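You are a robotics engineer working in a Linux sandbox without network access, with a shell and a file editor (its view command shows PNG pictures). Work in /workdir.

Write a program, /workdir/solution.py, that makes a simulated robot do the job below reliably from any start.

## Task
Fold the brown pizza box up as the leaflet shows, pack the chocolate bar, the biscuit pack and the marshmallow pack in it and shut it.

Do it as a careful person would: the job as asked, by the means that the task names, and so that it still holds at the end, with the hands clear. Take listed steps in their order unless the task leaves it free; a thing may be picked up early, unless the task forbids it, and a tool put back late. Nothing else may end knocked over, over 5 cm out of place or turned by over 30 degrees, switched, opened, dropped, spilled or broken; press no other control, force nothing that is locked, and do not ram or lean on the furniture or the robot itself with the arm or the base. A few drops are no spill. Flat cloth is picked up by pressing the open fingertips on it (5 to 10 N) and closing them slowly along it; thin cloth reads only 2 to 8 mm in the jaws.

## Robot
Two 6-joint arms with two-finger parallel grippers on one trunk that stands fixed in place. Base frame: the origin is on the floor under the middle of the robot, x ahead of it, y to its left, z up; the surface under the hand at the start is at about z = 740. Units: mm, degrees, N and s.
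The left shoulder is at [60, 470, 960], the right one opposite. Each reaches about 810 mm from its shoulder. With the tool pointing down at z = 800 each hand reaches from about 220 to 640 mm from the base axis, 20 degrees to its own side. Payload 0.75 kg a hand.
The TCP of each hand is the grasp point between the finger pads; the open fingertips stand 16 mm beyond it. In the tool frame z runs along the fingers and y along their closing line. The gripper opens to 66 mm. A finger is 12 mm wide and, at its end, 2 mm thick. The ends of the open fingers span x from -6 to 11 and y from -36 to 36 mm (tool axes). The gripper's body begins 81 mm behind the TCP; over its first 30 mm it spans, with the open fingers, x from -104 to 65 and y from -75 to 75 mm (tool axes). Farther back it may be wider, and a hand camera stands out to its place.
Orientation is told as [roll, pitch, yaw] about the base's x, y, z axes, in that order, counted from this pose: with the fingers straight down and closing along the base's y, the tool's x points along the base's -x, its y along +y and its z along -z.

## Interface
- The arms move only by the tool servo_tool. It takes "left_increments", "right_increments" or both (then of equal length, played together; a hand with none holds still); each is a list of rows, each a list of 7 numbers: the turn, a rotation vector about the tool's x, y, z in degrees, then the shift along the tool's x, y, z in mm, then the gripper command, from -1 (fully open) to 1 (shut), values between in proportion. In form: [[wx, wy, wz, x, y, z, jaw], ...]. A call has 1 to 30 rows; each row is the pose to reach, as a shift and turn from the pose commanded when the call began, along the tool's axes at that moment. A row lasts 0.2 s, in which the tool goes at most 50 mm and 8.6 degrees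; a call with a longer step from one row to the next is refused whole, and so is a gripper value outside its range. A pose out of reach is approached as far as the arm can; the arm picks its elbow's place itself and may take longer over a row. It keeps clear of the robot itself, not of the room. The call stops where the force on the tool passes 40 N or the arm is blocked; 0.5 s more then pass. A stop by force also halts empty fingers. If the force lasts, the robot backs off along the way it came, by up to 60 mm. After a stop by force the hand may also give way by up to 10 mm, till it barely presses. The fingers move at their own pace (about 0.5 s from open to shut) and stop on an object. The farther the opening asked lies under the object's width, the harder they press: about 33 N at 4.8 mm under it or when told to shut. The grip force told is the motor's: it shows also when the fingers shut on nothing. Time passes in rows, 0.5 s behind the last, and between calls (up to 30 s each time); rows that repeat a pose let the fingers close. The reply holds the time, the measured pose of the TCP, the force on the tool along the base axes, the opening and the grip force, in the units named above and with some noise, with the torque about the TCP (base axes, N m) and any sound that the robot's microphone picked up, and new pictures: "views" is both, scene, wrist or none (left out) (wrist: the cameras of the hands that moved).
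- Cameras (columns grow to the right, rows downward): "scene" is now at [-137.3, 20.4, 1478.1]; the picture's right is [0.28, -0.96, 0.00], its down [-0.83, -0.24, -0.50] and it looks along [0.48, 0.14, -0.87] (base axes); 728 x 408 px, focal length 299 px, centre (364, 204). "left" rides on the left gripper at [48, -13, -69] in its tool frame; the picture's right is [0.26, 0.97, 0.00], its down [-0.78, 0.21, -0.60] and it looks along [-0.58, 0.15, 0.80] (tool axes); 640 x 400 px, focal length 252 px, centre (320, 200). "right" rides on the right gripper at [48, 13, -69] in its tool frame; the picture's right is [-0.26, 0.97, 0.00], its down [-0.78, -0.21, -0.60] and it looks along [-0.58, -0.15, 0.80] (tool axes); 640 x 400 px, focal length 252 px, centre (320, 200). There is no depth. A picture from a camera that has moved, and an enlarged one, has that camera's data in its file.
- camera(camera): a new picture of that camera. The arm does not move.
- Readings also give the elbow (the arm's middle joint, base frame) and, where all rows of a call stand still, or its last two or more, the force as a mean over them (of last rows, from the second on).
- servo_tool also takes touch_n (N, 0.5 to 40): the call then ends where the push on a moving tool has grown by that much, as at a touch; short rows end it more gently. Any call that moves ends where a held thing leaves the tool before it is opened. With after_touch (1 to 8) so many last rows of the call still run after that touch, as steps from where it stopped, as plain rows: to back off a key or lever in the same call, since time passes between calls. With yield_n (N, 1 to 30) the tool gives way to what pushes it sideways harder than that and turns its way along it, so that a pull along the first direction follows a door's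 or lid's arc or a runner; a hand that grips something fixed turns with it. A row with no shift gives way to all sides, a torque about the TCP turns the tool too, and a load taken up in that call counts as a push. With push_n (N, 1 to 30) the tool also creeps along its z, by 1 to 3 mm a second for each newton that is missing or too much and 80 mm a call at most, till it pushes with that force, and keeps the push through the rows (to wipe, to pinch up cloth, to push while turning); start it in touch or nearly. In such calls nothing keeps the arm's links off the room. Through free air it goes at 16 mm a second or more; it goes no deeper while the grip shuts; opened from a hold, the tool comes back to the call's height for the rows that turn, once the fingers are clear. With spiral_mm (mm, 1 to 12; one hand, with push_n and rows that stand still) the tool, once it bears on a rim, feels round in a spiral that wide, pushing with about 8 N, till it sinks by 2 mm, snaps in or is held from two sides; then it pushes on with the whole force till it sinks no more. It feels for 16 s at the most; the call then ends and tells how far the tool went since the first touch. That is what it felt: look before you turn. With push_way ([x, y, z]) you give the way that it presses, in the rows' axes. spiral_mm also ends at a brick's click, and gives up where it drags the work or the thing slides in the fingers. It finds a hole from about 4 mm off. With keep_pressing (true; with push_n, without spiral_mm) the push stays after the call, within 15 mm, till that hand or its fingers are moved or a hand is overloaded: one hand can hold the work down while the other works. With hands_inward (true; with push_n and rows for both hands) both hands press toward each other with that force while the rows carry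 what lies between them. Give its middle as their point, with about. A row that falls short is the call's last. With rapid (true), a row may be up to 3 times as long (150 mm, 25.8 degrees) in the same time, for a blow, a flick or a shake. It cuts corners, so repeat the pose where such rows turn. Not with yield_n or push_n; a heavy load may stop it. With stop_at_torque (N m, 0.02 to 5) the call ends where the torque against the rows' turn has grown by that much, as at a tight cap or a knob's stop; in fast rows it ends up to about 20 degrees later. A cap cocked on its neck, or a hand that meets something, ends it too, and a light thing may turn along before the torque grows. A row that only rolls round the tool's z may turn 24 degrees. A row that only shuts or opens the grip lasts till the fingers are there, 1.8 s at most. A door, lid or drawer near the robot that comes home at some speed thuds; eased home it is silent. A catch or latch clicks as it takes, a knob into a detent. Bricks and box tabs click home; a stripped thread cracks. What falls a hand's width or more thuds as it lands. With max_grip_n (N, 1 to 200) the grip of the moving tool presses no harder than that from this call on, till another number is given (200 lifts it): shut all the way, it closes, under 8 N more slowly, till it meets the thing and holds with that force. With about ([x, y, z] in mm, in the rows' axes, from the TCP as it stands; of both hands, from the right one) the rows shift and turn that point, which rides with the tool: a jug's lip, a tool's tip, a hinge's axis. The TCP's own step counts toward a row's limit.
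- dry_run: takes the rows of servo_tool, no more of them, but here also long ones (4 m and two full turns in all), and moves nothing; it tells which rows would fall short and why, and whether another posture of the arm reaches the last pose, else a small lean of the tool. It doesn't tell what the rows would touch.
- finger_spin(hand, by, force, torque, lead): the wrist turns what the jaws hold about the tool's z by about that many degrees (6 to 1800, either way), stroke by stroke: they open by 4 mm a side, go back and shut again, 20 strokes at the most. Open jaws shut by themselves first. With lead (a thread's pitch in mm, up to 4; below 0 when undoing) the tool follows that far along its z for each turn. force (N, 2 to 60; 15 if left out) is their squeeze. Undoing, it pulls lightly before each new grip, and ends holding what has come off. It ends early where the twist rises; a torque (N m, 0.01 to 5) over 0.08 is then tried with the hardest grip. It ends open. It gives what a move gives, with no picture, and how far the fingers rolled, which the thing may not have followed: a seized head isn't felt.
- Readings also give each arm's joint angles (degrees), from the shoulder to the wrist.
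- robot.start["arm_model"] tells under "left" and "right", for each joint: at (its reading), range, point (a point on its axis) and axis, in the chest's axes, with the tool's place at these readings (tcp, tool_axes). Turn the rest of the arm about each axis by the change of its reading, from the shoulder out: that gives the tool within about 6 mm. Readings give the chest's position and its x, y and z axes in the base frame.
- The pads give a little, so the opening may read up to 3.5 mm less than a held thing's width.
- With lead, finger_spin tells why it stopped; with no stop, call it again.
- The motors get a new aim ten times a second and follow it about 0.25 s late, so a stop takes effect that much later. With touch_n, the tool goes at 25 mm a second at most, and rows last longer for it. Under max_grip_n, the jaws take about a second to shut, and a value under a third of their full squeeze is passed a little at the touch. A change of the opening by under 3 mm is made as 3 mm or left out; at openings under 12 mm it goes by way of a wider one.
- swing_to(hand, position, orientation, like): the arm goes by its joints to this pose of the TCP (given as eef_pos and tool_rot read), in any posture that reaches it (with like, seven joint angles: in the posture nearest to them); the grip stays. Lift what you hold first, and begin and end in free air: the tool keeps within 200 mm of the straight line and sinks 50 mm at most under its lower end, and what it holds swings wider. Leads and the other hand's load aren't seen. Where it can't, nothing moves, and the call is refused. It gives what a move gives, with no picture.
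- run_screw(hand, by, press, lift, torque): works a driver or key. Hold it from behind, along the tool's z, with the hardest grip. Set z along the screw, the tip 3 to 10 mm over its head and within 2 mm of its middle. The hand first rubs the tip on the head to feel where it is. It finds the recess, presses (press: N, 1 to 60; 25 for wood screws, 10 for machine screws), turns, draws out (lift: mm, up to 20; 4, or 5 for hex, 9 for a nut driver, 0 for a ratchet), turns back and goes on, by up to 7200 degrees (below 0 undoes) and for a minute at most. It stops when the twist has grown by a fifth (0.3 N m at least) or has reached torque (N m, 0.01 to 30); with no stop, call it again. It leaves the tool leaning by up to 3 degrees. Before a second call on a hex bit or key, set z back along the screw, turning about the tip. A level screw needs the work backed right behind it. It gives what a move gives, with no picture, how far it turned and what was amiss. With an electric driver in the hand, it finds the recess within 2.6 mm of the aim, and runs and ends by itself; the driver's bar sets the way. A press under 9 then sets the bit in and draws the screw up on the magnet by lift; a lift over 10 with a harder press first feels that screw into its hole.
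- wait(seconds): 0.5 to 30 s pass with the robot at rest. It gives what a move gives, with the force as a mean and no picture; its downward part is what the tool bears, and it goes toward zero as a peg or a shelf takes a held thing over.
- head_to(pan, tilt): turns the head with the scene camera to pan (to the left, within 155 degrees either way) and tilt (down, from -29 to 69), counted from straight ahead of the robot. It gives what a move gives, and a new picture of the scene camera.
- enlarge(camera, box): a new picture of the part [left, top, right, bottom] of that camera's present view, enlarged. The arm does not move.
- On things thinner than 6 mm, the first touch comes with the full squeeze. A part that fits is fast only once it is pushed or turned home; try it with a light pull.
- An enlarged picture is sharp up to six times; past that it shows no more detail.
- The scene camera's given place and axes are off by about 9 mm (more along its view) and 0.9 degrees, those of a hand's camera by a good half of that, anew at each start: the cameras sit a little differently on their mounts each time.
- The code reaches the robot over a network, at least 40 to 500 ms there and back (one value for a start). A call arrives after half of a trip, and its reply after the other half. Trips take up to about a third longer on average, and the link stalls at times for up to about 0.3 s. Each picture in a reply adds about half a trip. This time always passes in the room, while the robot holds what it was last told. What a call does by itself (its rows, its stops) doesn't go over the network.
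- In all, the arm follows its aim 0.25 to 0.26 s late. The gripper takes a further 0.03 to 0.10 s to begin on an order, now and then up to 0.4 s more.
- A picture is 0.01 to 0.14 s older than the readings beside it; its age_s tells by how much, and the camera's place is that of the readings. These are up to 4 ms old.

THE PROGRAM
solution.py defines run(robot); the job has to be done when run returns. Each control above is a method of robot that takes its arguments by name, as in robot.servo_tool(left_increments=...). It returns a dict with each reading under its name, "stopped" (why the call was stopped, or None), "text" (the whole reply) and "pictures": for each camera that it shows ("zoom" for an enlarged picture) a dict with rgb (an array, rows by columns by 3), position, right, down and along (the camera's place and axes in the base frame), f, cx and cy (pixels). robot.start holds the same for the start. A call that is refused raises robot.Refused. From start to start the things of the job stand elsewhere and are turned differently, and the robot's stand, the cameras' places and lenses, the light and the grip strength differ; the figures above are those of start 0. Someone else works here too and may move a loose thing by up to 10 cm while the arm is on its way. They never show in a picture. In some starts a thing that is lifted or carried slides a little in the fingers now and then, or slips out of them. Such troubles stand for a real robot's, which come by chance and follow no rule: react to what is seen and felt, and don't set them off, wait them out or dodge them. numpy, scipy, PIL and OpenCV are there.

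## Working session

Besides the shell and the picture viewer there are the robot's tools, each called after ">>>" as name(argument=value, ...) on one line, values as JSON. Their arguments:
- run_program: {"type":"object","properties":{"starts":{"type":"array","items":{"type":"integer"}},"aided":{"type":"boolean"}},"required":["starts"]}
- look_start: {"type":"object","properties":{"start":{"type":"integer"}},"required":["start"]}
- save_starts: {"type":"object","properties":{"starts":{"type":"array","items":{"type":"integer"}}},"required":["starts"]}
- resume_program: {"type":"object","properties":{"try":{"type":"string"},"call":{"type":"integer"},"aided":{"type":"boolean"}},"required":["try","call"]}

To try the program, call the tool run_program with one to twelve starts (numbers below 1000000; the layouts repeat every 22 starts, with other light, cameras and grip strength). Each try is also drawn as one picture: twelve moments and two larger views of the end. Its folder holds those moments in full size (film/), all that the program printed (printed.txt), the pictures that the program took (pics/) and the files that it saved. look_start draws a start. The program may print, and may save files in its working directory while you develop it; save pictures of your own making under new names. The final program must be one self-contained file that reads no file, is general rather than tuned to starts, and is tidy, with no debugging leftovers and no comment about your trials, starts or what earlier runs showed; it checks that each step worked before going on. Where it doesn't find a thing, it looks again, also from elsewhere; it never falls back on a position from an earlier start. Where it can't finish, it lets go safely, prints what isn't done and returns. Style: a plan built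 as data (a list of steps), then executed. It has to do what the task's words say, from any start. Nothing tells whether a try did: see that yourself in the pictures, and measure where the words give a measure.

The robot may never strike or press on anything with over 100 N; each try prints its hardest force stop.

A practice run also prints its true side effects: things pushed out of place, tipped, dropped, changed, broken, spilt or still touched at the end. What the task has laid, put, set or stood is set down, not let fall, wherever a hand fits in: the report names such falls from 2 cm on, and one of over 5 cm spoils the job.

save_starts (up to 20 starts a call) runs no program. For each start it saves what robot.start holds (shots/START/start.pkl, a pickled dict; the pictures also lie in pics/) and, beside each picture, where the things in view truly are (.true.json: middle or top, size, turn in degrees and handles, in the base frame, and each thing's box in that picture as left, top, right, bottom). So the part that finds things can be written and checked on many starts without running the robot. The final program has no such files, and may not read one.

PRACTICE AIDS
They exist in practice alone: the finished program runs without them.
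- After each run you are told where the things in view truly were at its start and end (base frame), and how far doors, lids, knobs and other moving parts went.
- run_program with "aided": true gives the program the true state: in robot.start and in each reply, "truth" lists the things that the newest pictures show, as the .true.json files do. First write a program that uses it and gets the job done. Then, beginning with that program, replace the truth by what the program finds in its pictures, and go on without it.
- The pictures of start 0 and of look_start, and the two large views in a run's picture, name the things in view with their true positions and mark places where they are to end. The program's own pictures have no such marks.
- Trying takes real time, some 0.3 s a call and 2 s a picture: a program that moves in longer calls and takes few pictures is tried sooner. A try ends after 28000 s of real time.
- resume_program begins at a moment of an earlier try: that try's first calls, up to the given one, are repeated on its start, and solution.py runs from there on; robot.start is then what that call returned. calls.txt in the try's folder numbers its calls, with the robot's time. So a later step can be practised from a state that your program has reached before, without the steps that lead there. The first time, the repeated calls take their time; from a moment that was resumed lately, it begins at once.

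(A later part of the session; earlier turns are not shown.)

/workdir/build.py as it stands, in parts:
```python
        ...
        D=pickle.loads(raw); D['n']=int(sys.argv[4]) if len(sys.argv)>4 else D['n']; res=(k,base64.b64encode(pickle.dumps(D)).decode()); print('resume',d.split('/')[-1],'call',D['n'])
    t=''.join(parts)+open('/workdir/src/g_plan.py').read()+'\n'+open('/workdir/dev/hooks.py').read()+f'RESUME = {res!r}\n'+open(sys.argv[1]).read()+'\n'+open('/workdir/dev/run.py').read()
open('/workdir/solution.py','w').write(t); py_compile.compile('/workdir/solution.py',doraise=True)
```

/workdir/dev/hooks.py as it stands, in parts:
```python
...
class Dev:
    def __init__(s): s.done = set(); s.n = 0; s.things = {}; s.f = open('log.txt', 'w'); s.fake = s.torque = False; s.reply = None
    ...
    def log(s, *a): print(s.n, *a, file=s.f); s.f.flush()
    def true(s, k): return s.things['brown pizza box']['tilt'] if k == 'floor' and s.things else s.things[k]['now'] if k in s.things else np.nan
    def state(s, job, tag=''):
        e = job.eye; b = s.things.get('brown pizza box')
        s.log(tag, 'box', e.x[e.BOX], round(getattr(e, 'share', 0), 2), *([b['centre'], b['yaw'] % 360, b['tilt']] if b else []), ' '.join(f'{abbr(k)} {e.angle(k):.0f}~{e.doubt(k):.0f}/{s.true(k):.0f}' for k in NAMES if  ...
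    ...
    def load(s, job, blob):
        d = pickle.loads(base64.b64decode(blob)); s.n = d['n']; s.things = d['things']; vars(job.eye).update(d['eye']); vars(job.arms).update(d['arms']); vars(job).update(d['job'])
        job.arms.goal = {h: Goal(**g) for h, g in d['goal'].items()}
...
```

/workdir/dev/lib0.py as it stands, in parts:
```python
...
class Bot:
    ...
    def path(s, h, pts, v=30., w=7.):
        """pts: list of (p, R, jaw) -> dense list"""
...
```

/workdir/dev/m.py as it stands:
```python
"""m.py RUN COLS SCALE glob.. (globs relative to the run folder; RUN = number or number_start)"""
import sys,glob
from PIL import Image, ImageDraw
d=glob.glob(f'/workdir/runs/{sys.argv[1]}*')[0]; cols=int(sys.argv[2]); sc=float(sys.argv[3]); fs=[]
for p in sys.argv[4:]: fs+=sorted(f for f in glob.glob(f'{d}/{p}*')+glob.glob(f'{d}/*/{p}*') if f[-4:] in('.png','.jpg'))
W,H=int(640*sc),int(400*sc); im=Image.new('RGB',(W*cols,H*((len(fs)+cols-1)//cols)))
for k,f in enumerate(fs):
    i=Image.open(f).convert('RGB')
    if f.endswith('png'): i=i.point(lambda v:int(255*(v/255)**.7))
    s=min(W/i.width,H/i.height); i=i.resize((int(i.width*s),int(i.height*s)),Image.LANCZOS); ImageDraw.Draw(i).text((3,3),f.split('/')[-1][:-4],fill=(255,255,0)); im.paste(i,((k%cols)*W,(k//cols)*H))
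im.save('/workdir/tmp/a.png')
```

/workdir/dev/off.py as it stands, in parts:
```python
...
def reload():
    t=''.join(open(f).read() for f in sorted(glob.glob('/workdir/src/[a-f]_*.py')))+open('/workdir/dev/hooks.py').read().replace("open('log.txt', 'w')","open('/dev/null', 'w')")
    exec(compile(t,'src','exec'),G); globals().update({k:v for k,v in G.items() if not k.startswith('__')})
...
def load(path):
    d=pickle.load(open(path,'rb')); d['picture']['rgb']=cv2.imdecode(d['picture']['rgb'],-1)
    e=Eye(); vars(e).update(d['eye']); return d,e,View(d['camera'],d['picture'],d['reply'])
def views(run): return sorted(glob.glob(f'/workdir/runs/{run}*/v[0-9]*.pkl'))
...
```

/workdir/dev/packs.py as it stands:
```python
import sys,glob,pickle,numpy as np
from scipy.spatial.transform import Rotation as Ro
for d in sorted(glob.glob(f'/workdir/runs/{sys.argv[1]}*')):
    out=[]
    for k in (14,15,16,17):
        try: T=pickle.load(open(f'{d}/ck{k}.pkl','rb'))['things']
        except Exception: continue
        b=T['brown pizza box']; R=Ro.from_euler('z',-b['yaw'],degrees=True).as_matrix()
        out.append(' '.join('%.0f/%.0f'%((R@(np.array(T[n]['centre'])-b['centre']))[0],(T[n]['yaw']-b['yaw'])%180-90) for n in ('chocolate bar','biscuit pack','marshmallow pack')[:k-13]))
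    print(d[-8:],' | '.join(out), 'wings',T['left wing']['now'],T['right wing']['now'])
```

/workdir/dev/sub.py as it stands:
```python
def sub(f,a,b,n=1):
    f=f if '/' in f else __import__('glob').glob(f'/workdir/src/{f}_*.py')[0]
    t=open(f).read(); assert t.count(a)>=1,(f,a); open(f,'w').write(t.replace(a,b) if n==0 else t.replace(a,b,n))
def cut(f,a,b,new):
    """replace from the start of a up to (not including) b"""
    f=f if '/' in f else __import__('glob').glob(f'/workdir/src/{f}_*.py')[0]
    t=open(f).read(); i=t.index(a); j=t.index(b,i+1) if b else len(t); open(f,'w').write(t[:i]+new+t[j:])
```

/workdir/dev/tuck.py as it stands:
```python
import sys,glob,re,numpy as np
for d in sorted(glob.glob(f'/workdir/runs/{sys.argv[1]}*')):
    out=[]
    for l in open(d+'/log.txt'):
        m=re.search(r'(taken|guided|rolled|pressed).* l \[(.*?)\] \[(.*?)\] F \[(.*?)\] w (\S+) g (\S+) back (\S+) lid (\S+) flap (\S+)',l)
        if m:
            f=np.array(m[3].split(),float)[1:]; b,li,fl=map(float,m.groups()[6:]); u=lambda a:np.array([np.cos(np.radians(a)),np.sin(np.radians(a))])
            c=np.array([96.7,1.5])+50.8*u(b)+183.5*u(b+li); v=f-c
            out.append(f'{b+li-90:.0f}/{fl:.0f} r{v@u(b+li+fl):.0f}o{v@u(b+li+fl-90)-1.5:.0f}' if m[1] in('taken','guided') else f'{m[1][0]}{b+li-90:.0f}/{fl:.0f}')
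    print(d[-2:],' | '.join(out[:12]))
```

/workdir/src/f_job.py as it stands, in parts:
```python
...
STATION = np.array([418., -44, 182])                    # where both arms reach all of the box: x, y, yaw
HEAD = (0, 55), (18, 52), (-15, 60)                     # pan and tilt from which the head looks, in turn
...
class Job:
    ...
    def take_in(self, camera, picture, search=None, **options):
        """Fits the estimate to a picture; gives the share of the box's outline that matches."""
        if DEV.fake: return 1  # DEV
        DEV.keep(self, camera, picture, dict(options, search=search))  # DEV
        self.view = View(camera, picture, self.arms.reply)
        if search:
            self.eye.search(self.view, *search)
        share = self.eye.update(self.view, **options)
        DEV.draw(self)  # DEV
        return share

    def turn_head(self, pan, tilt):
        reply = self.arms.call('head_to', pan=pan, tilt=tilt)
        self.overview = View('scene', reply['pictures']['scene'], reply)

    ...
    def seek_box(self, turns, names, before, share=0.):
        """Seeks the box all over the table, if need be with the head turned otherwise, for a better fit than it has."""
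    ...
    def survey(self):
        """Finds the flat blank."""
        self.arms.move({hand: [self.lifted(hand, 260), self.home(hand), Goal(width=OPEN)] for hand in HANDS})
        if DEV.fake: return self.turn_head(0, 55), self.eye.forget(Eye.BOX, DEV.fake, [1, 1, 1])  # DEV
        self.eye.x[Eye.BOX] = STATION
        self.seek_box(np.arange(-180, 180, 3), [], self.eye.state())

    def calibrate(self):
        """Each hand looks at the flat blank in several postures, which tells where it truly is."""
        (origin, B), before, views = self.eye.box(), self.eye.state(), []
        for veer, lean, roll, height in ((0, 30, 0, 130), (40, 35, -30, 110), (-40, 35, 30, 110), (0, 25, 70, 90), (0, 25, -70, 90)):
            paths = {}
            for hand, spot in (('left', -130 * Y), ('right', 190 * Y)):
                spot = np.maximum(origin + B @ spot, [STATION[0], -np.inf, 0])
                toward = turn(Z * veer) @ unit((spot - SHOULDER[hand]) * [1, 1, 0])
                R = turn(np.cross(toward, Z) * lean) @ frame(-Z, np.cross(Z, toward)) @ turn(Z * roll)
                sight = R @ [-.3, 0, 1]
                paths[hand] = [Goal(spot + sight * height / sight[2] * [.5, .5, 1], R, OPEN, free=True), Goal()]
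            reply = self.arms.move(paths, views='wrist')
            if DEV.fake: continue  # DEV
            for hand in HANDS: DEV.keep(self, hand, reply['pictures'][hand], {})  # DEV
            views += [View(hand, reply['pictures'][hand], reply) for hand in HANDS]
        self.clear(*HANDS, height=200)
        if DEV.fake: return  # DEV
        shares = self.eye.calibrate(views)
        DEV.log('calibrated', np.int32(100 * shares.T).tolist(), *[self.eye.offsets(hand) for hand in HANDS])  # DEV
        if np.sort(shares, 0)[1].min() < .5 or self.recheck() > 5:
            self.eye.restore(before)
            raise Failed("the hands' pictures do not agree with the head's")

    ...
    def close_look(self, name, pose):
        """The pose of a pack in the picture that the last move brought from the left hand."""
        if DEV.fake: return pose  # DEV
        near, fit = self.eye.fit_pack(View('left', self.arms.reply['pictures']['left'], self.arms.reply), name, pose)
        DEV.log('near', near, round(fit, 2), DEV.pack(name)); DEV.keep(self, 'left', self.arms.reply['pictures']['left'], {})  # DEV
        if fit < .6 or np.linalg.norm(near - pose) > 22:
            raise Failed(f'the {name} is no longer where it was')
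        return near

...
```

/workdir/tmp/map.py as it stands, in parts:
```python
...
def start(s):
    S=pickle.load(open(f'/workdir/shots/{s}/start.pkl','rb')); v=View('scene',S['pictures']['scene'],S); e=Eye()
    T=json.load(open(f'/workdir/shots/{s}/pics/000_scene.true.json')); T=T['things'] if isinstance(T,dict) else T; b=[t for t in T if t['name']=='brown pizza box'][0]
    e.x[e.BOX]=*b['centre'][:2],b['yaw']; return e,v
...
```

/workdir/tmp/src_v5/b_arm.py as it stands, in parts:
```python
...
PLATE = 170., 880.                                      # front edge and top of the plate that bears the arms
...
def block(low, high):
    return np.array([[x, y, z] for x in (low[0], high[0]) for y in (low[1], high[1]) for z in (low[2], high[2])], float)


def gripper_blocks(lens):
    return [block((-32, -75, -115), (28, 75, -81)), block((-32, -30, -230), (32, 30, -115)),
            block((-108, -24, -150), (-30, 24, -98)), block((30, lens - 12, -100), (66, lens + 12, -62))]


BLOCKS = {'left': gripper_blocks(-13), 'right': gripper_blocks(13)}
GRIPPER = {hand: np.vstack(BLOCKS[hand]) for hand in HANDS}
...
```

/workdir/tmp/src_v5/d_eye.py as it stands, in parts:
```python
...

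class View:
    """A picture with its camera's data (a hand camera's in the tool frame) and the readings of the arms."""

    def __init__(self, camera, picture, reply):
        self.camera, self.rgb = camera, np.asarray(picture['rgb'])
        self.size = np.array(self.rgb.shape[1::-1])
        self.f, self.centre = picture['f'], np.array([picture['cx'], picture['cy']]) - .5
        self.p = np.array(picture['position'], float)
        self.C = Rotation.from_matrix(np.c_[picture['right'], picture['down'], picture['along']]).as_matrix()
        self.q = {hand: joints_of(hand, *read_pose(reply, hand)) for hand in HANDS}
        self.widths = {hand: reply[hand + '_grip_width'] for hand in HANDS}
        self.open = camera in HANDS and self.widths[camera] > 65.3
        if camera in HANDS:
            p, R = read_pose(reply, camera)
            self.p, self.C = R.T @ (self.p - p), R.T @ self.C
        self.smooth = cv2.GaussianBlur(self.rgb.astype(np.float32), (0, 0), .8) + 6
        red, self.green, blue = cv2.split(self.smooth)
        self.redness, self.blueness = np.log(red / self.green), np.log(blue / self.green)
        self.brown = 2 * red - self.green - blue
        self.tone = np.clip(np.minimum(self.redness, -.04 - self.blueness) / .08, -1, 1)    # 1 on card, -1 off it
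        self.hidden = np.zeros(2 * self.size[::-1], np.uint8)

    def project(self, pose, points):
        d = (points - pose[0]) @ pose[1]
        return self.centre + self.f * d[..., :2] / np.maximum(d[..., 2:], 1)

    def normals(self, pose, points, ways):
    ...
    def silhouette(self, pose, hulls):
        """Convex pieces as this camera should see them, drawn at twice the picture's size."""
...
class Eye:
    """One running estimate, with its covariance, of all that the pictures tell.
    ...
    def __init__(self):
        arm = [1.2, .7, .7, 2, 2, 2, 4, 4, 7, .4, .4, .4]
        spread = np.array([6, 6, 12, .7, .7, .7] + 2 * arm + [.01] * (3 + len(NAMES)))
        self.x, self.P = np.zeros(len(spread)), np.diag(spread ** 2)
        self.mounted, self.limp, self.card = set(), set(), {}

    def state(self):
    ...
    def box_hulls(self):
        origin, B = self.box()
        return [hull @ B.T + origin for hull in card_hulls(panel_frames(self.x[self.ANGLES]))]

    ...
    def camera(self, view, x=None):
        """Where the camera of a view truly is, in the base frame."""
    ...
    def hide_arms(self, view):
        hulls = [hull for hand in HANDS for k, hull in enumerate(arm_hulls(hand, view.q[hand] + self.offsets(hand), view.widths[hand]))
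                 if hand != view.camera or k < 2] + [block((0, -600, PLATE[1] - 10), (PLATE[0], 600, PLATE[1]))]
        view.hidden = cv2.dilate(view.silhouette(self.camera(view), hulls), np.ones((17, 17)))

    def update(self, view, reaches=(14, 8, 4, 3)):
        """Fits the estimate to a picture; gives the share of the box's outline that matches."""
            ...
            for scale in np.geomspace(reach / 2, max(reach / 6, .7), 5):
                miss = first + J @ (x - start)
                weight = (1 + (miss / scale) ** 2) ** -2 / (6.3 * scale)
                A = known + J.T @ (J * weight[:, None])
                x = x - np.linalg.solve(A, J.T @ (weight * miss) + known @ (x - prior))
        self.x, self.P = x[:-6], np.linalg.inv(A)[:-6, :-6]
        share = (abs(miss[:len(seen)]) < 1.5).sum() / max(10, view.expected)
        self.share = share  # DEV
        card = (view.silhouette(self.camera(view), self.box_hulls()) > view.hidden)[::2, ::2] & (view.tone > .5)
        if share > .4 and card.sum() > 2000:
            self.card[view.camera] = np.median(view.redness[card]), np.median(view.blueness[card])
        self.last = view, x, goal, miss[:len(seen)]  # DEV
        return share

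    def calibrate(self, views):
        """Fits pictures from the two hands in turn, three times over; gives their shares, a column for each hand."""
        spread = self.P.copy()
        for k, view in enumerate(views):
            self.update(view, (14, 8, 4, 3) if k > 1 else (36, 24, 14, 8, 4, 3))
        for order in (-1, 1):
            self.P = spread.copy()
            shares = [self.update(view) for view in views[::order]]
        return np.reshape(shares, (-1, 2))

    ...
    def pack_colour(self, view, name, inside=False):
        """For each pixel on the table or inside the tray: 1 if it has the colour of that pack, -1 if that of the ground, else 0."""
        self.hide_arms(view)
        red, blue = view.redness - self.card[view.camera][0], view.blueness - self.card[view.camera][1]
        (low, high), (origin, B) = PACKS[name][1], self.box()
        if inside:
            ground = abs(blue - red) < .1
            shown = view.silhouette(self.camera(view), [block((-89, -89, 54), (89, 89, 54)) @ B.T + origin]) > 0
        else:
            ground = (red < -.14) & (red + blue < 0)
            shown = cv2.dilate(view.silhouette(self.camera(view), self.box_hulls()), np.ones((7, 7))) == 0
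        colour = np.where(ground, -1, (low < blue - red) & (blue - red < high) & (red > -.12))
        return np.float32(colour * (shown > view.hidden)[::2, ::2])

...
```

```bash
cd /workdir && cat > tmp/c1.py <<'E'
import sys; sys.path.insert(0,'dev')
from off import *
for run in ('080_start57','080_start45','080_start38'):
    print(run); last=None
    for f in views(run):
        d=pickle.load(open(f,'rb')); c=d['eye']['card']
        s={k:tuple(np.round(v,2)) for k,v in c.items()}
        if s!=last and (int(f.split('/v')[-1][:3])>400 or last is None or int(f.split('/v')[-1][:3])<20): print(f.split('/')[-1],{k:(float(v[0]).__round__(2),float(v[1]).__round__(2)) for k,v in s.items()})
        last=s
E
python3 tmp/c1.py; cat dev/hooks.py dev/run.py
```

```text
080_start57
v003_scene.pkl {}
v004_left.pkl {'scene': (0.14, -0.26)}
v010_scene.pkl {'scene': (0.14, -0.26), 'left': (0.17, -0.28), 'right': (0.15, -0.23)}
v440_scene.pkl {'scene': (0.15, -0.27), 'left': (0.18, -0.29), 'right': (0.16, -0.24)}
v452_scene.pkl {'scene': (0.15, -0.27), 'left': (0.19, -0.3), 'right': (0.16, -0.24)}
v464_scene.pkl {'scene': (0.15, -0.27), 'left': (0.26, -1.08), 'right': (0.16, -0.24)}
v466_left.pkl {'scene': (0.16, -0.28), 'left': (0.26, -1.08), 'right': (0.16, -0.24)}
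080_start45
v003_scene.pkl {}
v004_left.pkl {'scene': (0.15, -0.3)}
v010_scene.pkl {'scene': (0.15, -0.3), 'left': (0.17, -0.3), 'right': (0.18, -0.33)}
v433_scene.pkl {'scene': (0.16, -0.31), 'left': (0.17, -0.3), 'right': (0.19, -0.33)}
v445_scene.pkl {'scene': (0.16, -0.31), 'left': (0.17, -0.3), 'right': (0.2, -0.34)}
v447_left.pkl {'scene': (0.16, -0.32), 'left': (0.17, -0.3), 'right': (0.2, -0.34)}
v458_scene.pkl {'scene': (0.16, -0.32), 'left': (0.2, -0.34), 'right': (0.2, -0.34)}
v476_scene.pkl {'scene': (0.16, -0.32), 'left': (0.27, -1.25), 'right': (0.2, -0.34)}
080_start38
v003_scene.pkl {}
v004_left.pkl {'scene': (0.19, -0.28)}
v010_scene.pkl {'scene': (0.19, -0.28), 'left': (0.25, -0.33), 'right': (0.18, -0.28)}
v016_scene.pkl {'scene': (0.2, -0.29), 'left': (0.25, -0.33), 'right': (0.18, -0.28)}
v412_right.pkl {'scene': (0.2, -0.29), 'left': (0.26, -0.33), 'right': (0.18, -0.27)}
v429_scene.pkl {'scene': (0.2, -0.29), 'left': (0.26, -0.33), 'right': (0.18, -0.28)}
v431_scene.pkl {'scene': (0.21, -0.29), 'left': (0.26, -0.33), 'right': (0.18, -0.28)}
v436_right.pkl {'scene': (0.2, -0.29), 'left': (0.26, -0.33), 'right': (0.18, -0.28)}
v444_scene.pkl {'scene': (0.2, -0.29), 'left': (0.26, -0.33), 'right': (0.2, -0.29)}
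v446_left.pkl {'scene': (0.21, -0.3), 'left': (0.26, -0.33), 'right': (0.2, -0.29)}
v451_left.pkl {'scene': (0.21, -0.29), 'left': (0.26, -0.33), 'right': (0.2, -0.29)}
v451_scene.pkl {'scene': (0.21, -0.3), 'left': (0.26, -0.33), 'right': (0.2, -0.29)}
v456_scene.pkl {'scene': (0.21, -0.29), 'left': (0.29, -0.35), 'right': (0.2, -0.29)}
v458_left.pkl {'scene': (0.21, -0.3), 'left': (0.29, -0.35), 'right': (0.2, -0.29)}
v468_scene.pkl {'scene': (0.21, -0.3), 'left': (0.34, -0.72), 'right': (0.2, -0.29)}
import pickle, traceback, base64
np.set_printoptions(precision=1, suppress=True, linewidth=220)
SHORT = {'front wall': 'front', 'wall top': 'rim', 'inner wall': 'inner', 'back wall': 'back', 'right lid wing': 'right wing', 'left lid wing': 'left wing', 'lid flap': 'flap', 'front flap': 'flap', 'tuck flap': 'flap'}
def abbr(k): return ''.join(w[0] for w in k.split()) if ' ' in k else k
class Dev:
    def __init__(s): s.done = set(); s.n = 0; s.things = {}; s.f = open('log.txt', 'w'); s.fake = s.torque = False; s.reply = None
    def called(s, r):
        s.n += 1; t = r.get('truth')
        for x in (t['things'] if isinstance(t, dict) else t) if t else []:
            k = x['name'].replace('brown pizza box ', ''); s.things[SHORT.get(k, k)] = x
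        heard = [l[:200] for l in r.get('text', '').split('\n') if l.strip() and not re.match(r'(time_s|left_|right_|chest|head pan|(left|right) joints allow|stopped)', l)] if 'left_eef_pos' in r else []
        if heard: s.log('   TEXT', heard)
        if r.get('stopped'): s.log('   STOP', r['stopped'][:120])
    def log(s, *a): print(s.n, *a, file=s.f); s.f.flush()
    def true(s, k): return s.things['brown pizza box']['tilt'] if k == 'floor' and s.things else s.things[k]['now'] if k in s.things else np.nan
    def state(s, job, tag=''):
        e = job.eye; b = s.things.get('brown pizza box')
        s.log(tag, 'box', e.x[e.BOX], round(getattr(e, 'share', 0), 2), *([b['centre'], b['yaw'] % 360, b['tilt']] if b else []), ' '.join(f'{abbr(k)} {e.angle(k):.0f}~{e.doubt(k):.0f}/{s.true(k):.0f}' for k in NAMES if (abs(e.angle(k)) > 1 or abs(s.true(k)) > 1) and not abs(e.angle(k) - 90) + abs(s.true(k) - 90) < 3))
    def hand(s, job, h, tag='', *panels):
        o, B = job.eye.box(); p, R = job.arms.pose(h); w = job.arms.width(h); g = job.arms.goal[h]
        s.log(tag, h[0], *[np.int32(np.round(B.T @ (p + R @ [low_corner(B.T @ R), k * w / 2, TIP_Z] - o))) for k in (-1, 1)], 'F', np.int32(B.T @ job.arms.force(h)), *(['T', np.int32(100 * B.T @ job.arms.torque(h))] if s.torque else []), 'w', w, 'g', job.arms.reply[h + '_grasp_force'], *[f'{abbr(k)} {s.true(k):.1f}' for k in panels]); s.save(job, f's{s.n:03d}')
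    def trouble(s, job):
        e = traceback.format_exc(); s.log('TROUBLE', ' '.join(re.findall(r'line \d+, in (\w+)', e)), e.strip().split('\n')[-1][:200]); [s.hand(job, h, 'exc') for h in HANDS]; s.state(job)
    def keep(s, job, camera, picture, options):
        pic = dict(picture, rgb=cv2.imencode('.png', np.asarray(picture['rgb']))[1])
        pickle.dump(dict(camera=camera, picture=pic, reply={k: v for k, v in job.arms.reply.items() if k not in ('pictures', 'truth')}, options=options, things=s.things,
                         eye={a: b for a, b in vars(job.eye).items() if a != 'last'}), open(f'v{s.n:03d}_{camera}.pkl', 'wb'))
    def pack(s, k): t = s.things.get(k); return np.array([*t['centre'][:2], t['yaw']]) if t else None
    def packed(s, name):
        s.done.add(name); t = s.things.get(name); b = s.things.get('brown pizza box')
        if t and b: s.log('packed', turn(-Z * b['yaw']) @ (np.array(t['centre']) - b['centre']), wrap(t['yaw'] - b['yaw']), t.get('tilt'))
    def look(s, job, h): job.arms.call('camera', camera=h)
    def draw(s, job):
        if s.fake: return
        view, x, goal, miss = job.eye.last; im = np.uint8(255 * (view.rgb / 255.) ** .7).copy(); pose, fr = job.eye.scene(view, x); im[view.hidden[::2, ::2] > 0, 2] |= 64
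        for i, P in OUTLINES:
            Q = np.c_[P, np.full(len(P), 1.5)] @ fr[0][i].T + fr[1][i]
            if ((Q - pose[0]) @ pose[1][:, 2] > 10).all(): cv2.polylines(im, [np.int32(view.project(pose, Q) * 4)], True, (255, 0, 255), 1, cv2.LINE_AA, 2)
        for u, m in zip(goal, miss): cv2.circle(im, tuple(np.int32(u + .5).tolist()), 1, (255, 255, 0) if abs(m) < 1.5 else (255, 0, 0), -1)
        cv2.imwrite(f'fit{s.n:03d}_{view.camera}.jpg', im[:, :, ::-1])
    def save(s, job, k):
        if s.fake: return
        d = dict(n=s.n, things=s.things, eye={a: b for a, b in vars(job.eye).items() if a != 'last'}, goal={h: vars(g) for h, g in job.arms.goal.items()}, arms={a: getattr(job.arms, a) for a in ('sent', 'q', 'way')},
                 job={a: b for a, b in vars(job).items() if a not in ('eye', 'arms') and not isinstance(b, View)})
        pickle.dump(d, open(f'ck{k:02d}.pkl' if isinstance(k, int) else k + '.pkl', 'wb'))
    def load(s, job, blob):
        d = pickle.loads(base64.b64decode(blob)); s.n = d['n']; s.things = d['things']; vars(job.eye).update(d['eye']); vars(job.arms).update(d['arms']); vars(job).update(d['job'])
        job.arms.goal = {h: Goal(**g) for h, g in d['goal'].items()}
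DEV = Dev()
AID = False
def run(robot):
    DEV.fake = robot.fake_box if type(robot).__name__ == 'Fake' else False; DEV.n = -1; DEV.called(robot.start)
    job = Job(robot); first = 0
    if DEV.fake: DEV.things = robot.things
    if RESUME:
        first = RESUME[0] + 1; DEV.load(job, RESUME[1]); DEV.fake and type(robot).resume(robot, job); job.overview = job.view = View('scene', job.arms.call('camera', camera='scene')['pictures']['scene'], job.arms.reply)
    try:
        for k, step in list(enumerate(PLAN))[first:]:
            DEV.step = k; DEV.log('==', k, step[0], 't', job.arms.reply['time_s'])
            if not perform(robot, job, *step): DEV.log('GAVE UP'); break
            DEV.state(job, f'ck{k}'); DEV.save(job, k)
    except Exception:
        DEV.trouble(job); print('EXC', traceback.format_exc().strip().split('\n')[-1][:80])
    DEV.log('END t', job.arms.reply['time_s'])
```

```bash
cd /workdir && cat runs/080_start56/log.txt | cut -c1-200 | head -30; python3 dev/m.py 080_start56 3 0.6 fit003 fit005 fit007; ls runs/080_start56/pics | head
```

```text
0 == 0 find the blank t 0.0
3 sought box [360. -12. 188.] 0.0 [370.0, -39.0, 741.0] 187.0 0 
5 sought box [344. -12. 188.] 0.0 [370.0, -39.0, 741.0] 187.0 0 
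7 sought box [372. -12. 188.] 0.0 [370.0, -39.0, 741.0] 187.0 0 
7 TROUBLE perform survey seek_box <run_path>.Failed: the box is not to be seen
7 exc l [ 118 -398  243] [  93 -459  243] F [-3  0  0] w 66.0 g 0.1
7 exc r [125 384 292] [142 320 292] F [-3  0  0] w 66.0 g 0.1
7  box [418. -44. 182.] 0.0 [370.0, -39.0, 741.0] 187.0 0 
11 sought box [360. -12. 188.] 0.0 [370.0, -39.0, 741.0] 187.0 0 
13 sought box [344. -12. 188.] 0.0 [370.0, -39.0, 741.0] 187.0 0 
15 sought box [372. -12. 188.] 0.0 [370.0, -39.0, 741.0] 187.0 0 
15 TROUBLE perform recheck seek_box <run_path>.Failed: the box is not to be seen
15 exc l [ 117 -398  241] [  92 -459  241] F [ 0 -1  0] w 66.0 g 0.0
15 exc r [124 386 291] [140 321 292] F [ 2  0 -2] w 66.0 g 0.1
15  box [418. -44. 182.] 0.0 [370.0, -39.0, 741.0] 187.0 0 
19 sought box [360. -12. 188.] 0.0 [370.0, -39.0, 741.0] 187.0 0 
21 sought box [348. -16. 188.] 0.0 [370.0, -39.0, 741.0] 187.0 0 
23 sought box [372. -12. 188.] 0.0 [370.0, -39.0, 741.0] 187.0 0 
23 TROUBLE perform recheck seek_box <run_path>.Failed: the box is not to be seen
23 exc l [ 117 -398  244] [  92 -459  244] F [0 1 0] w 66.0 g 0.1
23 exc r [124 383 294] [140 319 294] F [ 0  0 -2] w 66.0 g 0.1
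23  box [418. -44. 182.] 0.0 [370.0, -39.0, 741.0] 187.0 0 
24 GAVE UP
24 END t 32.1
000_left.json
000_left.png
000_right.json
000_right.png
000_scene.json
000_scene.png
002_scene.json
002_scene.png
003_zoom.json
003_zoom.png
```

```bash
cd /workdir && python3 - <<'E'
import cv2,numpy as np
a=cv2.imread('runs/080_start56/pics/002_scene.png'); b=cv2.imread('runs/080_start56/fit003_scene.jpg')
print(a.shape,b.shape)
cv2.imwrite('tmp/a.png',np.hstack([a,cv2.resize(b,(a.shape[1],a.shape[0]))]))
E
```

```text
(408, 728, 3) (408, 728, 3)
```

View /workdir/tmp/a.png

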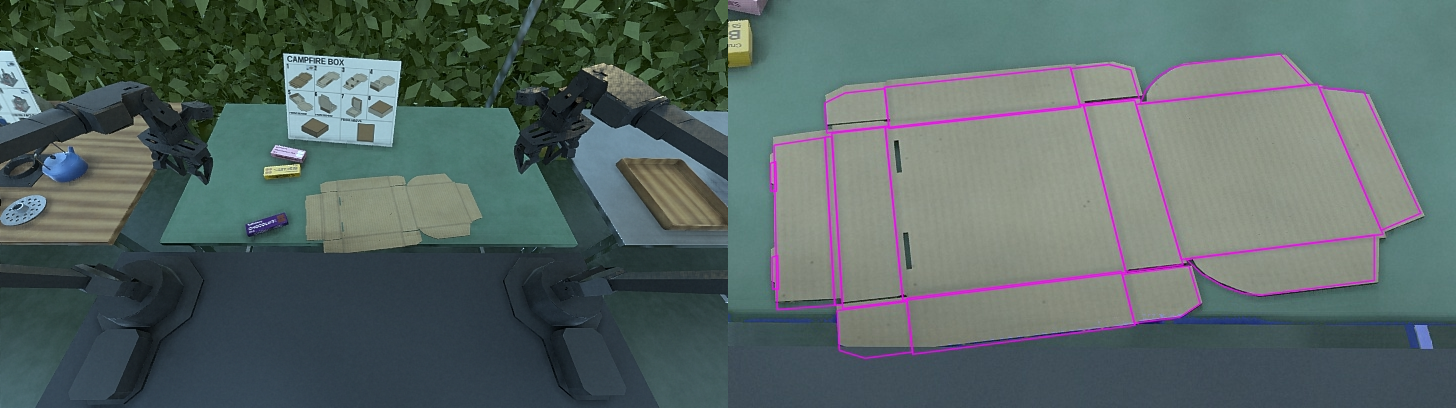

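>>> save_starts(starts=[1000,1001,1002,1003,1004,1005,1006,1007,1008,1009,1010,1011,1012,1013,1014,1015,1016,1017,1018,1019])

```text
shots/1000: start.pkl, pics/000_scene.true.json, pics/000_right.true.json, pics/000_left.true.json
shots/1001: start.pkl, pics/000_scene.true.json, pics/000_right.true.json, pics/000_left.true.json
shots/1002: start.pkl, pics/000_scene.true.json, pics/000_right.true.json, pics/000_left.true.json
shots/1003: start.pkl, pics/000_scene.true.json, pics/000_right.true.json, pics/000_left.true.json
shots/1004: start.pkl, pics/000_scene.true.json, pics/000_right.true.json, pics/000_left.true.json
shots/1005: start.pkl, pics/000_scene.true.json, pics/000_right.true.json, pics/000_left.true.json
shots/1006: start.pkl, pics/000_scene.true.json, pics/000_right.true.json, pics/000_left.true.json
shots/1007: start.pkl, pics/000_scene.true.json, pics/000_right.true.json, pics/000_left.true.json
shots/1008: start.pkl, pics/000_scene.true.json, pics/000_right.true.json, pics/000_left.true.json
shots/1009: start.pkl, pics/000_scene.true.json, pics/000_right.true.json, pics/000_left.true.json
shots/1010: start.pkl, pics/000_scene.true.json, pics/000_right.true.json, pics/000_left.true.json
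shots/1011: start.pkl, pics/000_scene.true.json, pics/000_right.true.json, pics/000_left.true.json
shots/1012: start.pkl, pics/000_scene.true.json, pics/000_right.true.json, pics/000_left.true.json
shots/1013: start.pkl, pics/000_scene.true.json, pics/000_right.true.json, pics/000_left.true.json
shots/1014: start.pkl, pics/000_scene.true.json, pics/000_right.true.json, pics/000_left.true.json
shots/1015: start.pkl, pics/000_scene.true.json, pics/000_right.true.json, pics/000_left.true.json
shots/1016: start.pkl, pics/000_scene.true.json, pics/000_right.true.json, pics/000_left.true.json
shots/1017: start.pkl, pics/000_scene.true.json, pics/000_right.true.json, pics/000_left.true.json
shots/1018: start.pkl, pics/000_scene.true.json, pics/000_right.true.json, pics/000_left.true.json
shots/1019: start.pkl, pics/000_scene.true.json, pics/000_right.true.json, pics/000_left.true.json
```

>>> save_starts(starts=[1020,1021,1022,1023,1024,1025,1026,1027,1028,1029,1030,1031,1032,1033,1034,1035,1036,1037,1038,1039])

```text
shots/1020: start.pkl, pics/000_scene.true.json, pics/000_right.true.json, pics/000_left.true.json
shots/1021: start.pkl, pics/000_scene.true.json, pics/000_right.true.json, pics/000_left.true.json
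shots/1022: start.pkl, pics/000_scene.true.json, pics/000_right.true.json, pics/000_left.true.json
shots/1023: start.pkl, pics/000_scene.true.json, pics/000_right.true.json, pics/000_left.true.json
shots/1024: start.pkl, pics/000_scene.true.json, pics/000_right.true.json, pics/000_left.true.json
shots/1025: start.pkl, pics/000_scene.true.json, pics/000_right.true.json, pics/000_left.true.json
shots/1026: start.pkl, pics/000_scene.true.json, pics/000_right.true.json, pics/000_left.true.json
shots/1027: start.pkl, pics/000_scene.true.json, pics/000_right.true.json, pics/000_left.true.json
shots/1028: start.pkl, pics/000_scene.true.json, pics/000_right.true.json, pics/000_left.true.json
shots/1029: start.pkl, pics/000_scene.true.json, pics/000_right.true.json, pics/000_left.true.json
shots/1030: start.pkl, pics/000_scene.true.json, pics/000_right.true.json, pics/000_left.true.json
shots/1031: start.pkl, pics/000_scene.true.json, pics/000_right.true.json, pics/000_left.true.json
shots/1032: start.pkl, pics/000_scene.true.json, pics/000_right.true.json, pics/000_left.true.json
shots/1033: start.pkl, pics/000_scene.true.json, pics/000_right.true.json, pics/000_left.true.json
shots/1034: start.pkl, pics/000_scene.true.json, pics/000_right.true.json, pics/000_left.true.json
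shots/1035: start.pkl, pics/000_scene.true.json, pics/000_right.true.json, pics/000_left.true.json
shots/1036: start.pkl, pics/000_scene.true.json, pics/000_right.true.json, pics/000_left.true.json
shots/1037: start.pkl, pics/000_scene.true.json, pics/000_right.true.json, pics/000_left.true.json
shots/1038: start.pkl, pics/000_scene.true.json, pics/000_right.true.json, pics/000_left.true.json
shots/1039: start.pkl, pics/000_scene.true.json, pics/000_right.true.json, pics/000_left.true.json
```

>>> save_starts(starts=[1040,1041,1042,1043,1044,1045,1046,1047,1048,1049,1050,1051,1052,1053,1054,1055,1056,1057,1058,56])

```text
shots/1040: start.pkl, pics/000_scene.true.json, pics/000_right.true.json, pics/000_left.true.json
shots/1041: start.pkl, pics/000_scene.true.json, pics/000_right.true.json, pics/000_left.true.json
shots/1042: start.pkl, pics/000_scene.true.json, pics/000_right.true.json, pics/000_left.true.json
shots/1043: start.pkl, pics/000_scene.true.json, pics/000_right.true.json, pics/000_left.true.json
shots/1044: start.pkl, pics/000_scene.true.json, pics/000_right.true.json, pics/000_left.true.json
shots/1045: start.pkl, pics/000_scene.true.json, pics/000_right.true.json, pics/000_left.true.json
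shots/1046: start.pkl, pics/000_scene.true.json, pics/000_right.true.json, pics/000_left.true.json
shots/1047: start.pkl, pics/000_scene.true.json, pics/000_right.true.json, pics/000_left.true.json
shots/1048: start.pkl, pics/000_scene.true.json, pics/000_right.true.json, pics/000_left.true.json
shots/1049: start.pkl, pics/000_scene.true.json, pics/000_right.true.json, pics/000_left.true.json
shots/1050: start.pkl, pics/000_scene.true.json, pics/000_right.true.json, pics/000_left.true.json
shots/1051: start.pkl, pics/000_scene.true.json, pics/000_right.true.json, pics/000_left.true.json
shots/1052: start.pkl, pics/000_scene.true.json, pics/000_right.true.json, pics/000_left.true.json
shots/1053: start.pkl, pics/000_scene.true.json, pics/000_right.true.json, pics/000_left.true.json
shots/1054: start.pkl, pics/000_scene.true.json, pics/000_right.true.json, pics/000_left.true.json
shots/1055: start.pkl, pics/000_scene.true.json, pics/000_right.true.json, pics/000_left.true.json
shots/1056: start.pkl, pics/000_scene.true.json, pics/000_right.true.json, pics/000_left.true.json
shots/1057: start.pkl, pics/000_scene.true.json, pics/000_right.true.json, pics/000_left.true.json
shots/1058: start.pkl, pics/000_scene.true.json, pics/000_right.true.json, pics/000_left.true.json
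shots/56: start.pkl, pics/000_scene.true.json, pics/000_right.true.json, pics/000_left.true.json
```

```bash
cd /workdir && python3 - <<'E'
import json,pickle
d=pickle.load(open('shots/1000/start.pkl','rb')); print(d.keys(), d['pictures'].keys())
t=json.load(open('shots/1000/pics/000_scene.true.json'))
t=t['things'] if isinstance(t,dict) else t
for x in t: print({k:v for k,v in x.items() if k in('name','centre','yaw','size')})
E
cat tmp/map.py
```

```text
dict_keys(['stopped', 'text', 'time_s', 'left_eef_pos', 'left_tool_rot', 'left_contact_force', 'left_wrist_torque', 'left_grip_width', 'left_grasp_force', 'left_joint angles', 'left_elbow', 'right_eef_pos', 'right_tool_rot', 'right_contact_force', 'right_wrist_torque', 'right_grip_width', 'right_grasp_force', 'right_joint angles', 'right_elbow', 'chest position', 'chest axes', 'head pan, tilt', 'pictures', 'arm_model']) dict_keys(['scene', 'right', 'left'])
{'name': 'brown pizza box', 'centre': [385.0, -90.0, 741.0], 'size': [183.0, 193.0, 3.0], 'yaw': -157.0}
{'name': 'chocolate bar', 'centre': [308.0, 230.0, 748.0], 'size': [125.0, 40.0, 17.0], 'yaw': -3.0}
{'name': 'brown pizza box inside', 'size': [156.0, 156.0], 'yaw': -157.0}
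{'name': 'biscuit pack', 'centre': [371.0, 362.0, 751.0], 'size': [125.0, 42.0, 22.0], 'yaw': -153.0}
{'name': 'marshmallow pack', 'centre': [451.0, 258.0, 751.0], 'size': [125.0, 44.0, 22.0], 'yaw': -4.0}
{'name': 'brown pizza box front wall', 'centre': [337.0, 22.0, 741.0]}
{'name': 'brown pizza box wall top', 'centre': [326.0, 49.0, 741.0]}
{'name': 'brown pizza box inner wall', 'centre': [314.0, 75.0, 741.0]}
{'name': 'brown pizza box right front ear', 'centre': [229.0, -24.0, 741.0]}
{'name': 'brown pizza box right side', 'centre': [277.0, -136.0, 741.0]}
{'name': 'brown pizza box left front ear', 'centre': [444.0, 68.0, 741.0]}
{'name': 'brown pizza box left side', 'centre': [493.0, -44.0, 741.0]}
{'name': 'brown pizza box back wall', 'centre': [433.0, -203.0, 741.0]}
{'name': 'brown pizza box right back ear', 'centre': [325.0, -248.0, 741.0]}
{'name': 'brown pizza box left back ear', 'centre': [540.0, -156.0, 741.0]}
{'name': 'brown pizza box lid', 'centre': [479.0, -310.0, 741.0]}
import sys; sys.path.insert(0,'/workdir/dev')
from off import *
def start(s):
    S=pickle.load(open(f'/workdir/shots/{s}/start.pkl','rb')); v=View('scene',S['pictures']['scene'],S); e=Eye()
    T=json.load(open(f'/workdir/shots/{s}/pics/000_scene.true.json')); T=T['things'] if isinstance(T,dict) else T; b=[t for t in T if t['name']=='brown pizza box'][0]
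    e.x[e.BOX]=*b['centre'][:2],b['yaw']; return e,v
def draw(e,v,poses):
    im=e.table_map(v,np.uint8(255*(v.rgb/255.)**.7),0,2.).copy()
    for (x,y,yaw),c in poses:
        for i,P in OUTLINES:
            Q=P@turn(Z*yaw)[:2,:2].T+[x,y]; cv2.polylines(im,[np.int32((Q-[100,-600])[:,::-1]/2)],True,c,1)
    return im[::-1,::-1]
if __name__=='__main__':
    e,v=start(8); sheet([draw(e,v,[(STATION,(255,0,255))]),draw(e,v,[((425,-50,162),(255,0,0))])],2,1)
```

```bash
cd /workdir && cat > tmp/col.py <<'E'
import sys; sys.path.insert(0,'/workdir/dev')
from off import *
rows=[]
for s in list(range(22))+[56]+list(range(1000,1059)):
    S=pickle.load(open(f'/workdir/shots/{s}/start.pkl','rb')); v=View('scene',S['pictures']['scene'],S); e=Eye()
    T=json.load(open(f'/workdir/shots/{s}/pics/000_scene.true.json')); T=T['things'] if isinstance(T,dict) else T
    b=[t for t in T if t['name']=='brown pizza box']
    if not b: print(s,'no box'); continue
    b=b[0]; e.x[e.BOX]=*b['centre'][:2],b['yaw']; e.hide_arms(v)
    m=cv2.erode(np.uint8((v.silhouette(e.camera(v),e.box_hulls())>v.hidden)[::2,::2]),np.ones((9,9)))>0
    if m.sum()<200: print(s,'hidden'); continue
    tab=(v.silhouette(e.camera(v),[block((330,-300,740),(650,300,741))])>v.hidden)[::2,::2]
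    ring=tab&~(cv2.dilate(np.uint8(v.silhouette(e.camera(v),e.box_hulls()))[::2,::2],np.ones((9,9)))>0)
    pl=v.silhouette(e.camera(v),[block((40,-200,879),(150,200,880))])[::2,::2]>0
    f=lambda m:(np.median(v.redness[m]),np.median(v.blueness[m]),np.median(v.green[m]))
    rows.append([s,*f(m),*f(ring),*f(pl)])
R=np.array(rows); np.set_printoptions(precision=2,suppress=True,linewidth=200)
print(len(R)); D=np.c_[R[:,1:],R[:,1:3]-R[:,4:6],R[:,1:3]-R[:,7:9]]
print('card r,b,g | table | plate | card-table | card-plate')
for q in (0,5,50,95,100): print(q,np.percentile(D,q,0))
print(D.std(0))
print(R[np.argsort(R[:,1])[[0,1,2,3,-3,-2,-1]]]); print(R[np.argsort(R[:,2])[[0,1,2,-3,-2,-1]]])
E
python3 tmp/col.py
```

```text
82
card r,b,g | table | plate | card-table | card-plate
0 [ -0.06  -0.34 104.14  -0.42  -0.24  81.4   -0.23  -0.07  43.05   0.32  -0.1    0.09  -0.29]
5 [  0.08  -0.32 113.3   -0.26  -0.23  94.16  -0.08  -0.05  49.77   0.33  -0.1    0.13  -0.29]
50 [  0.15  -0.26 126.34  -0.2   -0.17 103.95  -0.01   0.02  55.62   0.35  -0.09   0.16  -0.28]
95 [  0.2   -0.18 150.14  -0.15  -0.09 126.22   0.06   0.1   65.65   0.37  -0.09   0.17  -0.25]
100 [  0.24  -0.14 160.49  -0.12  -0.05 130.52   0.12   0.14  67.44   0.37  -0.08   0.17  -0.22]
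[ 0.04  0.04 11.45  0.05  0.04  9.77  0.05  0.05  5.18  0.01  0.    0.02  0.01]
[[  56.     -0.06   -0.14  148.41   -0.42   -0.06  126.1    -0.23    0.14   64.42]
 [  13.      0.07   -0.14  160.49   -0.26   -0.05  128.24   -0.09    0.14   66.93]
 [   2.      0.07   -0.23  109.42   -0.29   -0.13   95.14   -0.08    0.04   51.27]
 [  20.      0.07   -0.22  135.86   -0.26   -0.13  105.96   -0.09    0.06   57.54]
 [  21.      0.22   -0.31  121.17   -0.13   -0.21  100.93    0.06   -0.03   50.83]
 [1044.      0.24   -0.3   115.02   -0.12   -0.2    95.77    0.08   -0.02   49.3 ]
 [  19.      0.24   -0.26  113.21   -0.12   -0.17   93.99    0.08    0.01   47.91]]
[[1022.      0.19   -0.34  123.52   -0.17   -0.24  103.54    0.03   -0.06   53.19]
 [1026.      0.17   -0.32  125.39   -0.19   -0.23  102.6     0.04   -0.07   56.54]
 [1020.      0.17   -0.32  126.25   -0.18   -0.23  107.65    0.01   -0.04   55.53]
 [  10.      0.11   -0.17  144.78   -0.25   -0.08  119.52   -0.05    0.11   63.  ]
 [  56.     -0.06   -0.14  148.41   -0.42   -0.06  126.1    -0.23    0.14   64.42]
 [  13.      0.07   -0.14  160.49   -0.26   -0.05  128.24   -0.09    0.14   66.93]]
```

```bash
cd /workdir && cat > tmp/e.py <<'E'
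import sys; sys.path.insert(0,'dev')
from sub import *
sub('d','''class View:
''','''BROWN, GREY = (.16, -.27), (0, .02)                     # the card and the robot's plate: logs of red and blue over green


class View:
''')
sub('d','def __init__(self, camera, picture, reply):','def __init__(self, camera, picture, reply, gains):')
sub('d','''        self.smooth = cv2.GaussianBlur(self.rgb.astype(np.float32), (0, 0), .8) + 6
''','''        self.hidden = np.zeros(2 * self.size[::-1], np.uint8)
        self.develop(gains)

    def develop(self, gains):
        self.smooth = cv2.GaussianBlur(np.float32(self.rgb * gains), (0, 0), .8) + 6
''')
sub('d','''-1 off it
        self.hidden = np.zeros(2 * self.size[::-1], np.uint8)
''','''-1 off it
''')
sub('d','''        self.mounted, self.limp, self.card = set(), set(), {}
''','''        self.mounted, self.limp, self.gains = set(), set(), {camera: np.ones(3) for camera in self.ERROR}

    def see(self, camera, picture, reply):
        return View(camera, picture, reply, self.gains[camera])

    def balance(self, view, hulls, colour):
        """Takes the colour cast out of a camera's pictures, by a thing whose colour is known."""
        light = np.log(view.rgb[view.silhouette(self.camera(view), hulls)[::2, ::2] > 0] + 1.)
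        if len(light) > 500:
            self.gains[view.camera] = np.exp([colour[0], 0, colour[1]] - np.median(light - light[:, 1:2], 0))
            view.develop(self.gains[view.camera])
''')
sub('d',"[block((0, -600, PLATE[1] - 10), (PLATE[0], 600, PLATE[1]))]","[PLATE_HULL]")
cut('d',"        card = (view.silhouette(self.camera(view), self.box_hulls()) > view.hidden)","        self.last = view","")
sub('d',"view.redness - self.card[view.camera][0], view.blueness - self.card[view.camera][1]","view.redness - BROWN[0], view.blueness - BROWN[1]")
sub('d','''        for k, view in enumerate(views):
''','''        for k, view in enumerate(views):
            if k < 2:
                self.balance(view, self.box_hulls(), BROWN)
            view.develop(self.gains[view.camera])
''')
sub('b',"def gripper_blocks(lens):","def gripper_blocks(lens):")
sub('b',"BLOCKS = {'left'","PLATE_HULL = block((0, -600, PLATE[1] - 10), (PLATE[0], 600, PLATE[1]))\nBLOCKS = {'left'")
sub('f',"self.view = View(camera, picture, self.arms.reply)","self.view = self.eye.see(camera, picture, self.arms.reply)")
sub('f',"self.overview = View('scene', reply['pictures']['scene'], reply)","self.overview = self.eye.see('scene', reply['pictures']['scene'], reply)")
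sub('f',"views += [View(hand, reply","views += [self.eye.see(hand, reply")
sub('f',"View('left', self.arms.reply['pictures']['left'], self.arms.reply)","self.eye.see('left', self.arms.reply['pictures']['left'], self.arms.reply)")
sub('f','''        self.eye.x[Eye.BOX] = STATION
        self.seek_box(np.arange(-180, 180, 3), [], self.eye.state())
''','''        self.eye.x[Eye.BOX] = STATION
        self.turn_head(*HEAD[0])
        self.eye.balance(self.overview, [PLATE_HULL], GREY)
        self.seek_box(np.arange(-180, 180, 3), [], self.eye.state())
        self.eye.balance(self.view, self.eye.box_hulls(), BROWN)
''')
sub('/workdir/dev/run.py',"View('scene', job.arms.call","job.eye.see('scene', job.arms.call")
sub('/workdir/dev/off.py',"View(d['camera'],d['picture'],d['reply'])","e.see(d['camera'],d['picture'],d['reply'])")
sub('/workdir/dev/off.py',"vars(e).update(d['eye']);","vars(e).update(d['eye']); e.gains.update({k:np.exp([BROWN[0]-v[0],0,BROWN[1]-v[1]]) for k,v in d['eye'].get('card',{}).items()});")
sub('/workdir/dev/hooks.py',"vars(job.eye).update(d['eye']);","vars(job.eye).update(d['eye']); job.eye.gains.update({k:np.exp([BROWN[0]-v[0],0,BROWN[1]-v[1]]) for k,v in vars(job.eye).pop('card',{}).items()});")
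sub('/workdir/tmp/map.py',"View('scene',S['pictures']['scene'],S); e=Eye()","View('scene',S['pictures']['scene'],S,np.ones(3)); e=Eye()")
E
python3 tmp/e.py; grep -n "View(" src/*.py dev/fake2.py dev/tuck.py dev/packs.py | cut -c1-140
cat > tmp/col2.py <<'E'
import sys; sys.path.insert(0,'/workdir/dev')
from off import *
rows=[]
for s in list(range(22))+[56]+list(range(1000,1059)):
    S=pickle.load(open(f'/workdir/shots/{s}/start.pkl','rb')); e=Eye(); v=e.see('scene',S['pictures']['scene'],S)
    T=json.load(open(f'/workdir/shots/{s}/pics/000_scene.true.json')); T=T['things'] if isinstance(T,dict) else T
    b=[t for t in T if t['name']=='brown pizza box'][0]; e.x[e.BOX]=*b['centre'][:2],b['yaw']
    e.balance(v,[PLATE_HULL],GREY); g=e.gains['scene'].copy()
    e.balance(v,e.box_hulls(),BROWN); rows.append([s,*np.log(g/e.gains['scene'])[[0,2]]])
R=np.array(rows); np.set_printoptions(precision=3,suppress=True); print([np.percentile(R[:,1:],q,0) for q in (0,5,50,95,100)])
E
python3 tmp/col2.py; sed -n '/== 9/,/GAVE/p' runs/080_start50/log.txt | sed 's/  */ /g' | cut -c1-260 | head -60
```

```text
src/d_eye.py:127:        return View(camera, picture, reply, self.gains[camera])
[array([-0.062, -0.005]), array([-0.027, -0.002]), array([0.01 , 0.008]), array([0.025, 0.033]), array([0.034, 0.077])]
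255 == 9 roll the inner wall over and lock its tabs t 601.0
258 over l [-57 -65 37] [-57 -99 12] F [-1 0 2] w 41.9 g 2.2 front 84.0 rim 11.6 inner 119.5 rfe 89.2 rs 88.2 lfe 89.2 ls 89.5
259 shut l [-57 -86 20] [-57 -96 20] F [-2 2 0] w 9.6 g 16.0 front 90.6 rim 52.6 inner 123.8 rfe 90.0 rs 88.2 lfe 90.0 ls 90.2
261 TEXT ['right hand out of reach, approached as far as the arm can: row 15 (row 15: the arm would meet the other arm; short by 20.0 mm and 0.0 degrees)']
261 TROUBLE perform roll_inner lock_tabs go_over move <run_path>.Stopped: a move ended early: right hand out of reach, approached as far as the arm can: row 15 (row 15: the arm would meet the other arm; short by 20.0 mm and 0.0 degrees)
261 exc l [-56 -88 18] [-56 -96 18] F [0 0 2] w 8.4 g 13.9
261 exc r [ 60 -75 111] [ 60 -75 111] F [3 8 0] w 0.0 g 15.5
261 box [417.8 -47. 179.8] 0.92 [423.0, -51.0, 742.0] 179.0 0 front 50~8/90 rim 0~8/59 inner 32~8/120 rfe 87~3/90 rbe 84~2/85 lbe 86~1/86
264 TEXT ['heard: thud']
267 sought box [317.4 343.4 165.6] 0.27 [312.0, 342.0, 759.0] 166.0 5 floor -0~0/5 front 51~4/51 rim 0~8/32 inner 32~8/72 rfe 87~3/88 rbe 84~2/84 lfe 88~1/87 lbe 86~1/86
269 sought box [316.2 341.3 165.8] 0.27 [312.0, 342.0, 759.0] 166.0 5 floor -0~0/5 front 50~8/51 rim 0~8/32 inner 32~8/72 rfe 87~3/88 rbe 84~2/84 lfe 88~1/87 lbe 86~1/86
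271 sought box [318.6 345.5 165.6] 0.27 [312.0, 342.0, 759.0] 166.0 5 floor -0~0/5 front 51~4/51 rim 0~8/32 inner 32~8/72 rfe 87~3/88 rbe 84~2/84 lfe 88~1/87 lbe 86~1/86
271 TROUBLE perform recheck seek_box <run_path>.Failed: the box is not to be seen
271 exc l [ 134 -398 243] [ 112 -460 242] F [-4 0 0] w 66.0 g 0.0
271 exc r [111 386 290] [130 323 291] F [-2 0 1] w 65.7 g 0.0
271 box [417.8 -47. 179.8] 0.27 [312.0, 342.0, 759.0] 166.0 5 floor -0~0/5 front 50~8/51 rim 0~8/32 inner 32~8/72 rfe 87~3/88 rbe 84~2/84 lfe 88~1/87 lbe 86~1/86
275 sought box [317.6 343.5 165.5] 0.26 [312.0, 342.0, 759.0] 166.0 5 floor -0~0/5 front 51~4/51 rim 0~8/32 inner 32~8/72 rfe 87~3/88 rbe 84~2/84 lfe 88~1/87 lbe 86~1/86
277 sought box [315.8 341.4 165.9] 0.27 [312.0, 342.0, 759.0] 166.0 5 floor -0~0/5 front 49~7/51 rim -0~8/32 inner 32~8/72 rfe 87~3/88 rbe 84~2/84 lfe 88~1/87 lbe 86~1/86
279 sought box [318.8 345.6 165.6] 0.26 [312.0, 342.0, 759.0] 166.0 5 floor -0~0/5 front 51~4/51 rim 0~8/32 inner 32~8/72 rfe 87~3/88 rbe 84~2/84 lfe 88~1/87 lbe 86~1/86
279 TROUBLE perform recheck seek_box <run_path>.Failed: the box is not to be seen
279 exc l [ 133 -397 242] [ 110 -459 242] F [ 1 0 -1] w 66.0 g 0.0
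279 exc r [108 386 290] [127 323 290] F [ 2 0 -1] w 65.7 g 0.1
279 box [417.8 -47. 179.8] 0.26 [312.0, 342.0, 759.0] 166.0 5 floor -0~0/5 front 50~8/51 rim 0~8/32 inner 32~8/72 rfe 87~3/88 rbe 84~2/84 lfe 88~1/87 lbe 86~1/86
280 GAVE UP
```

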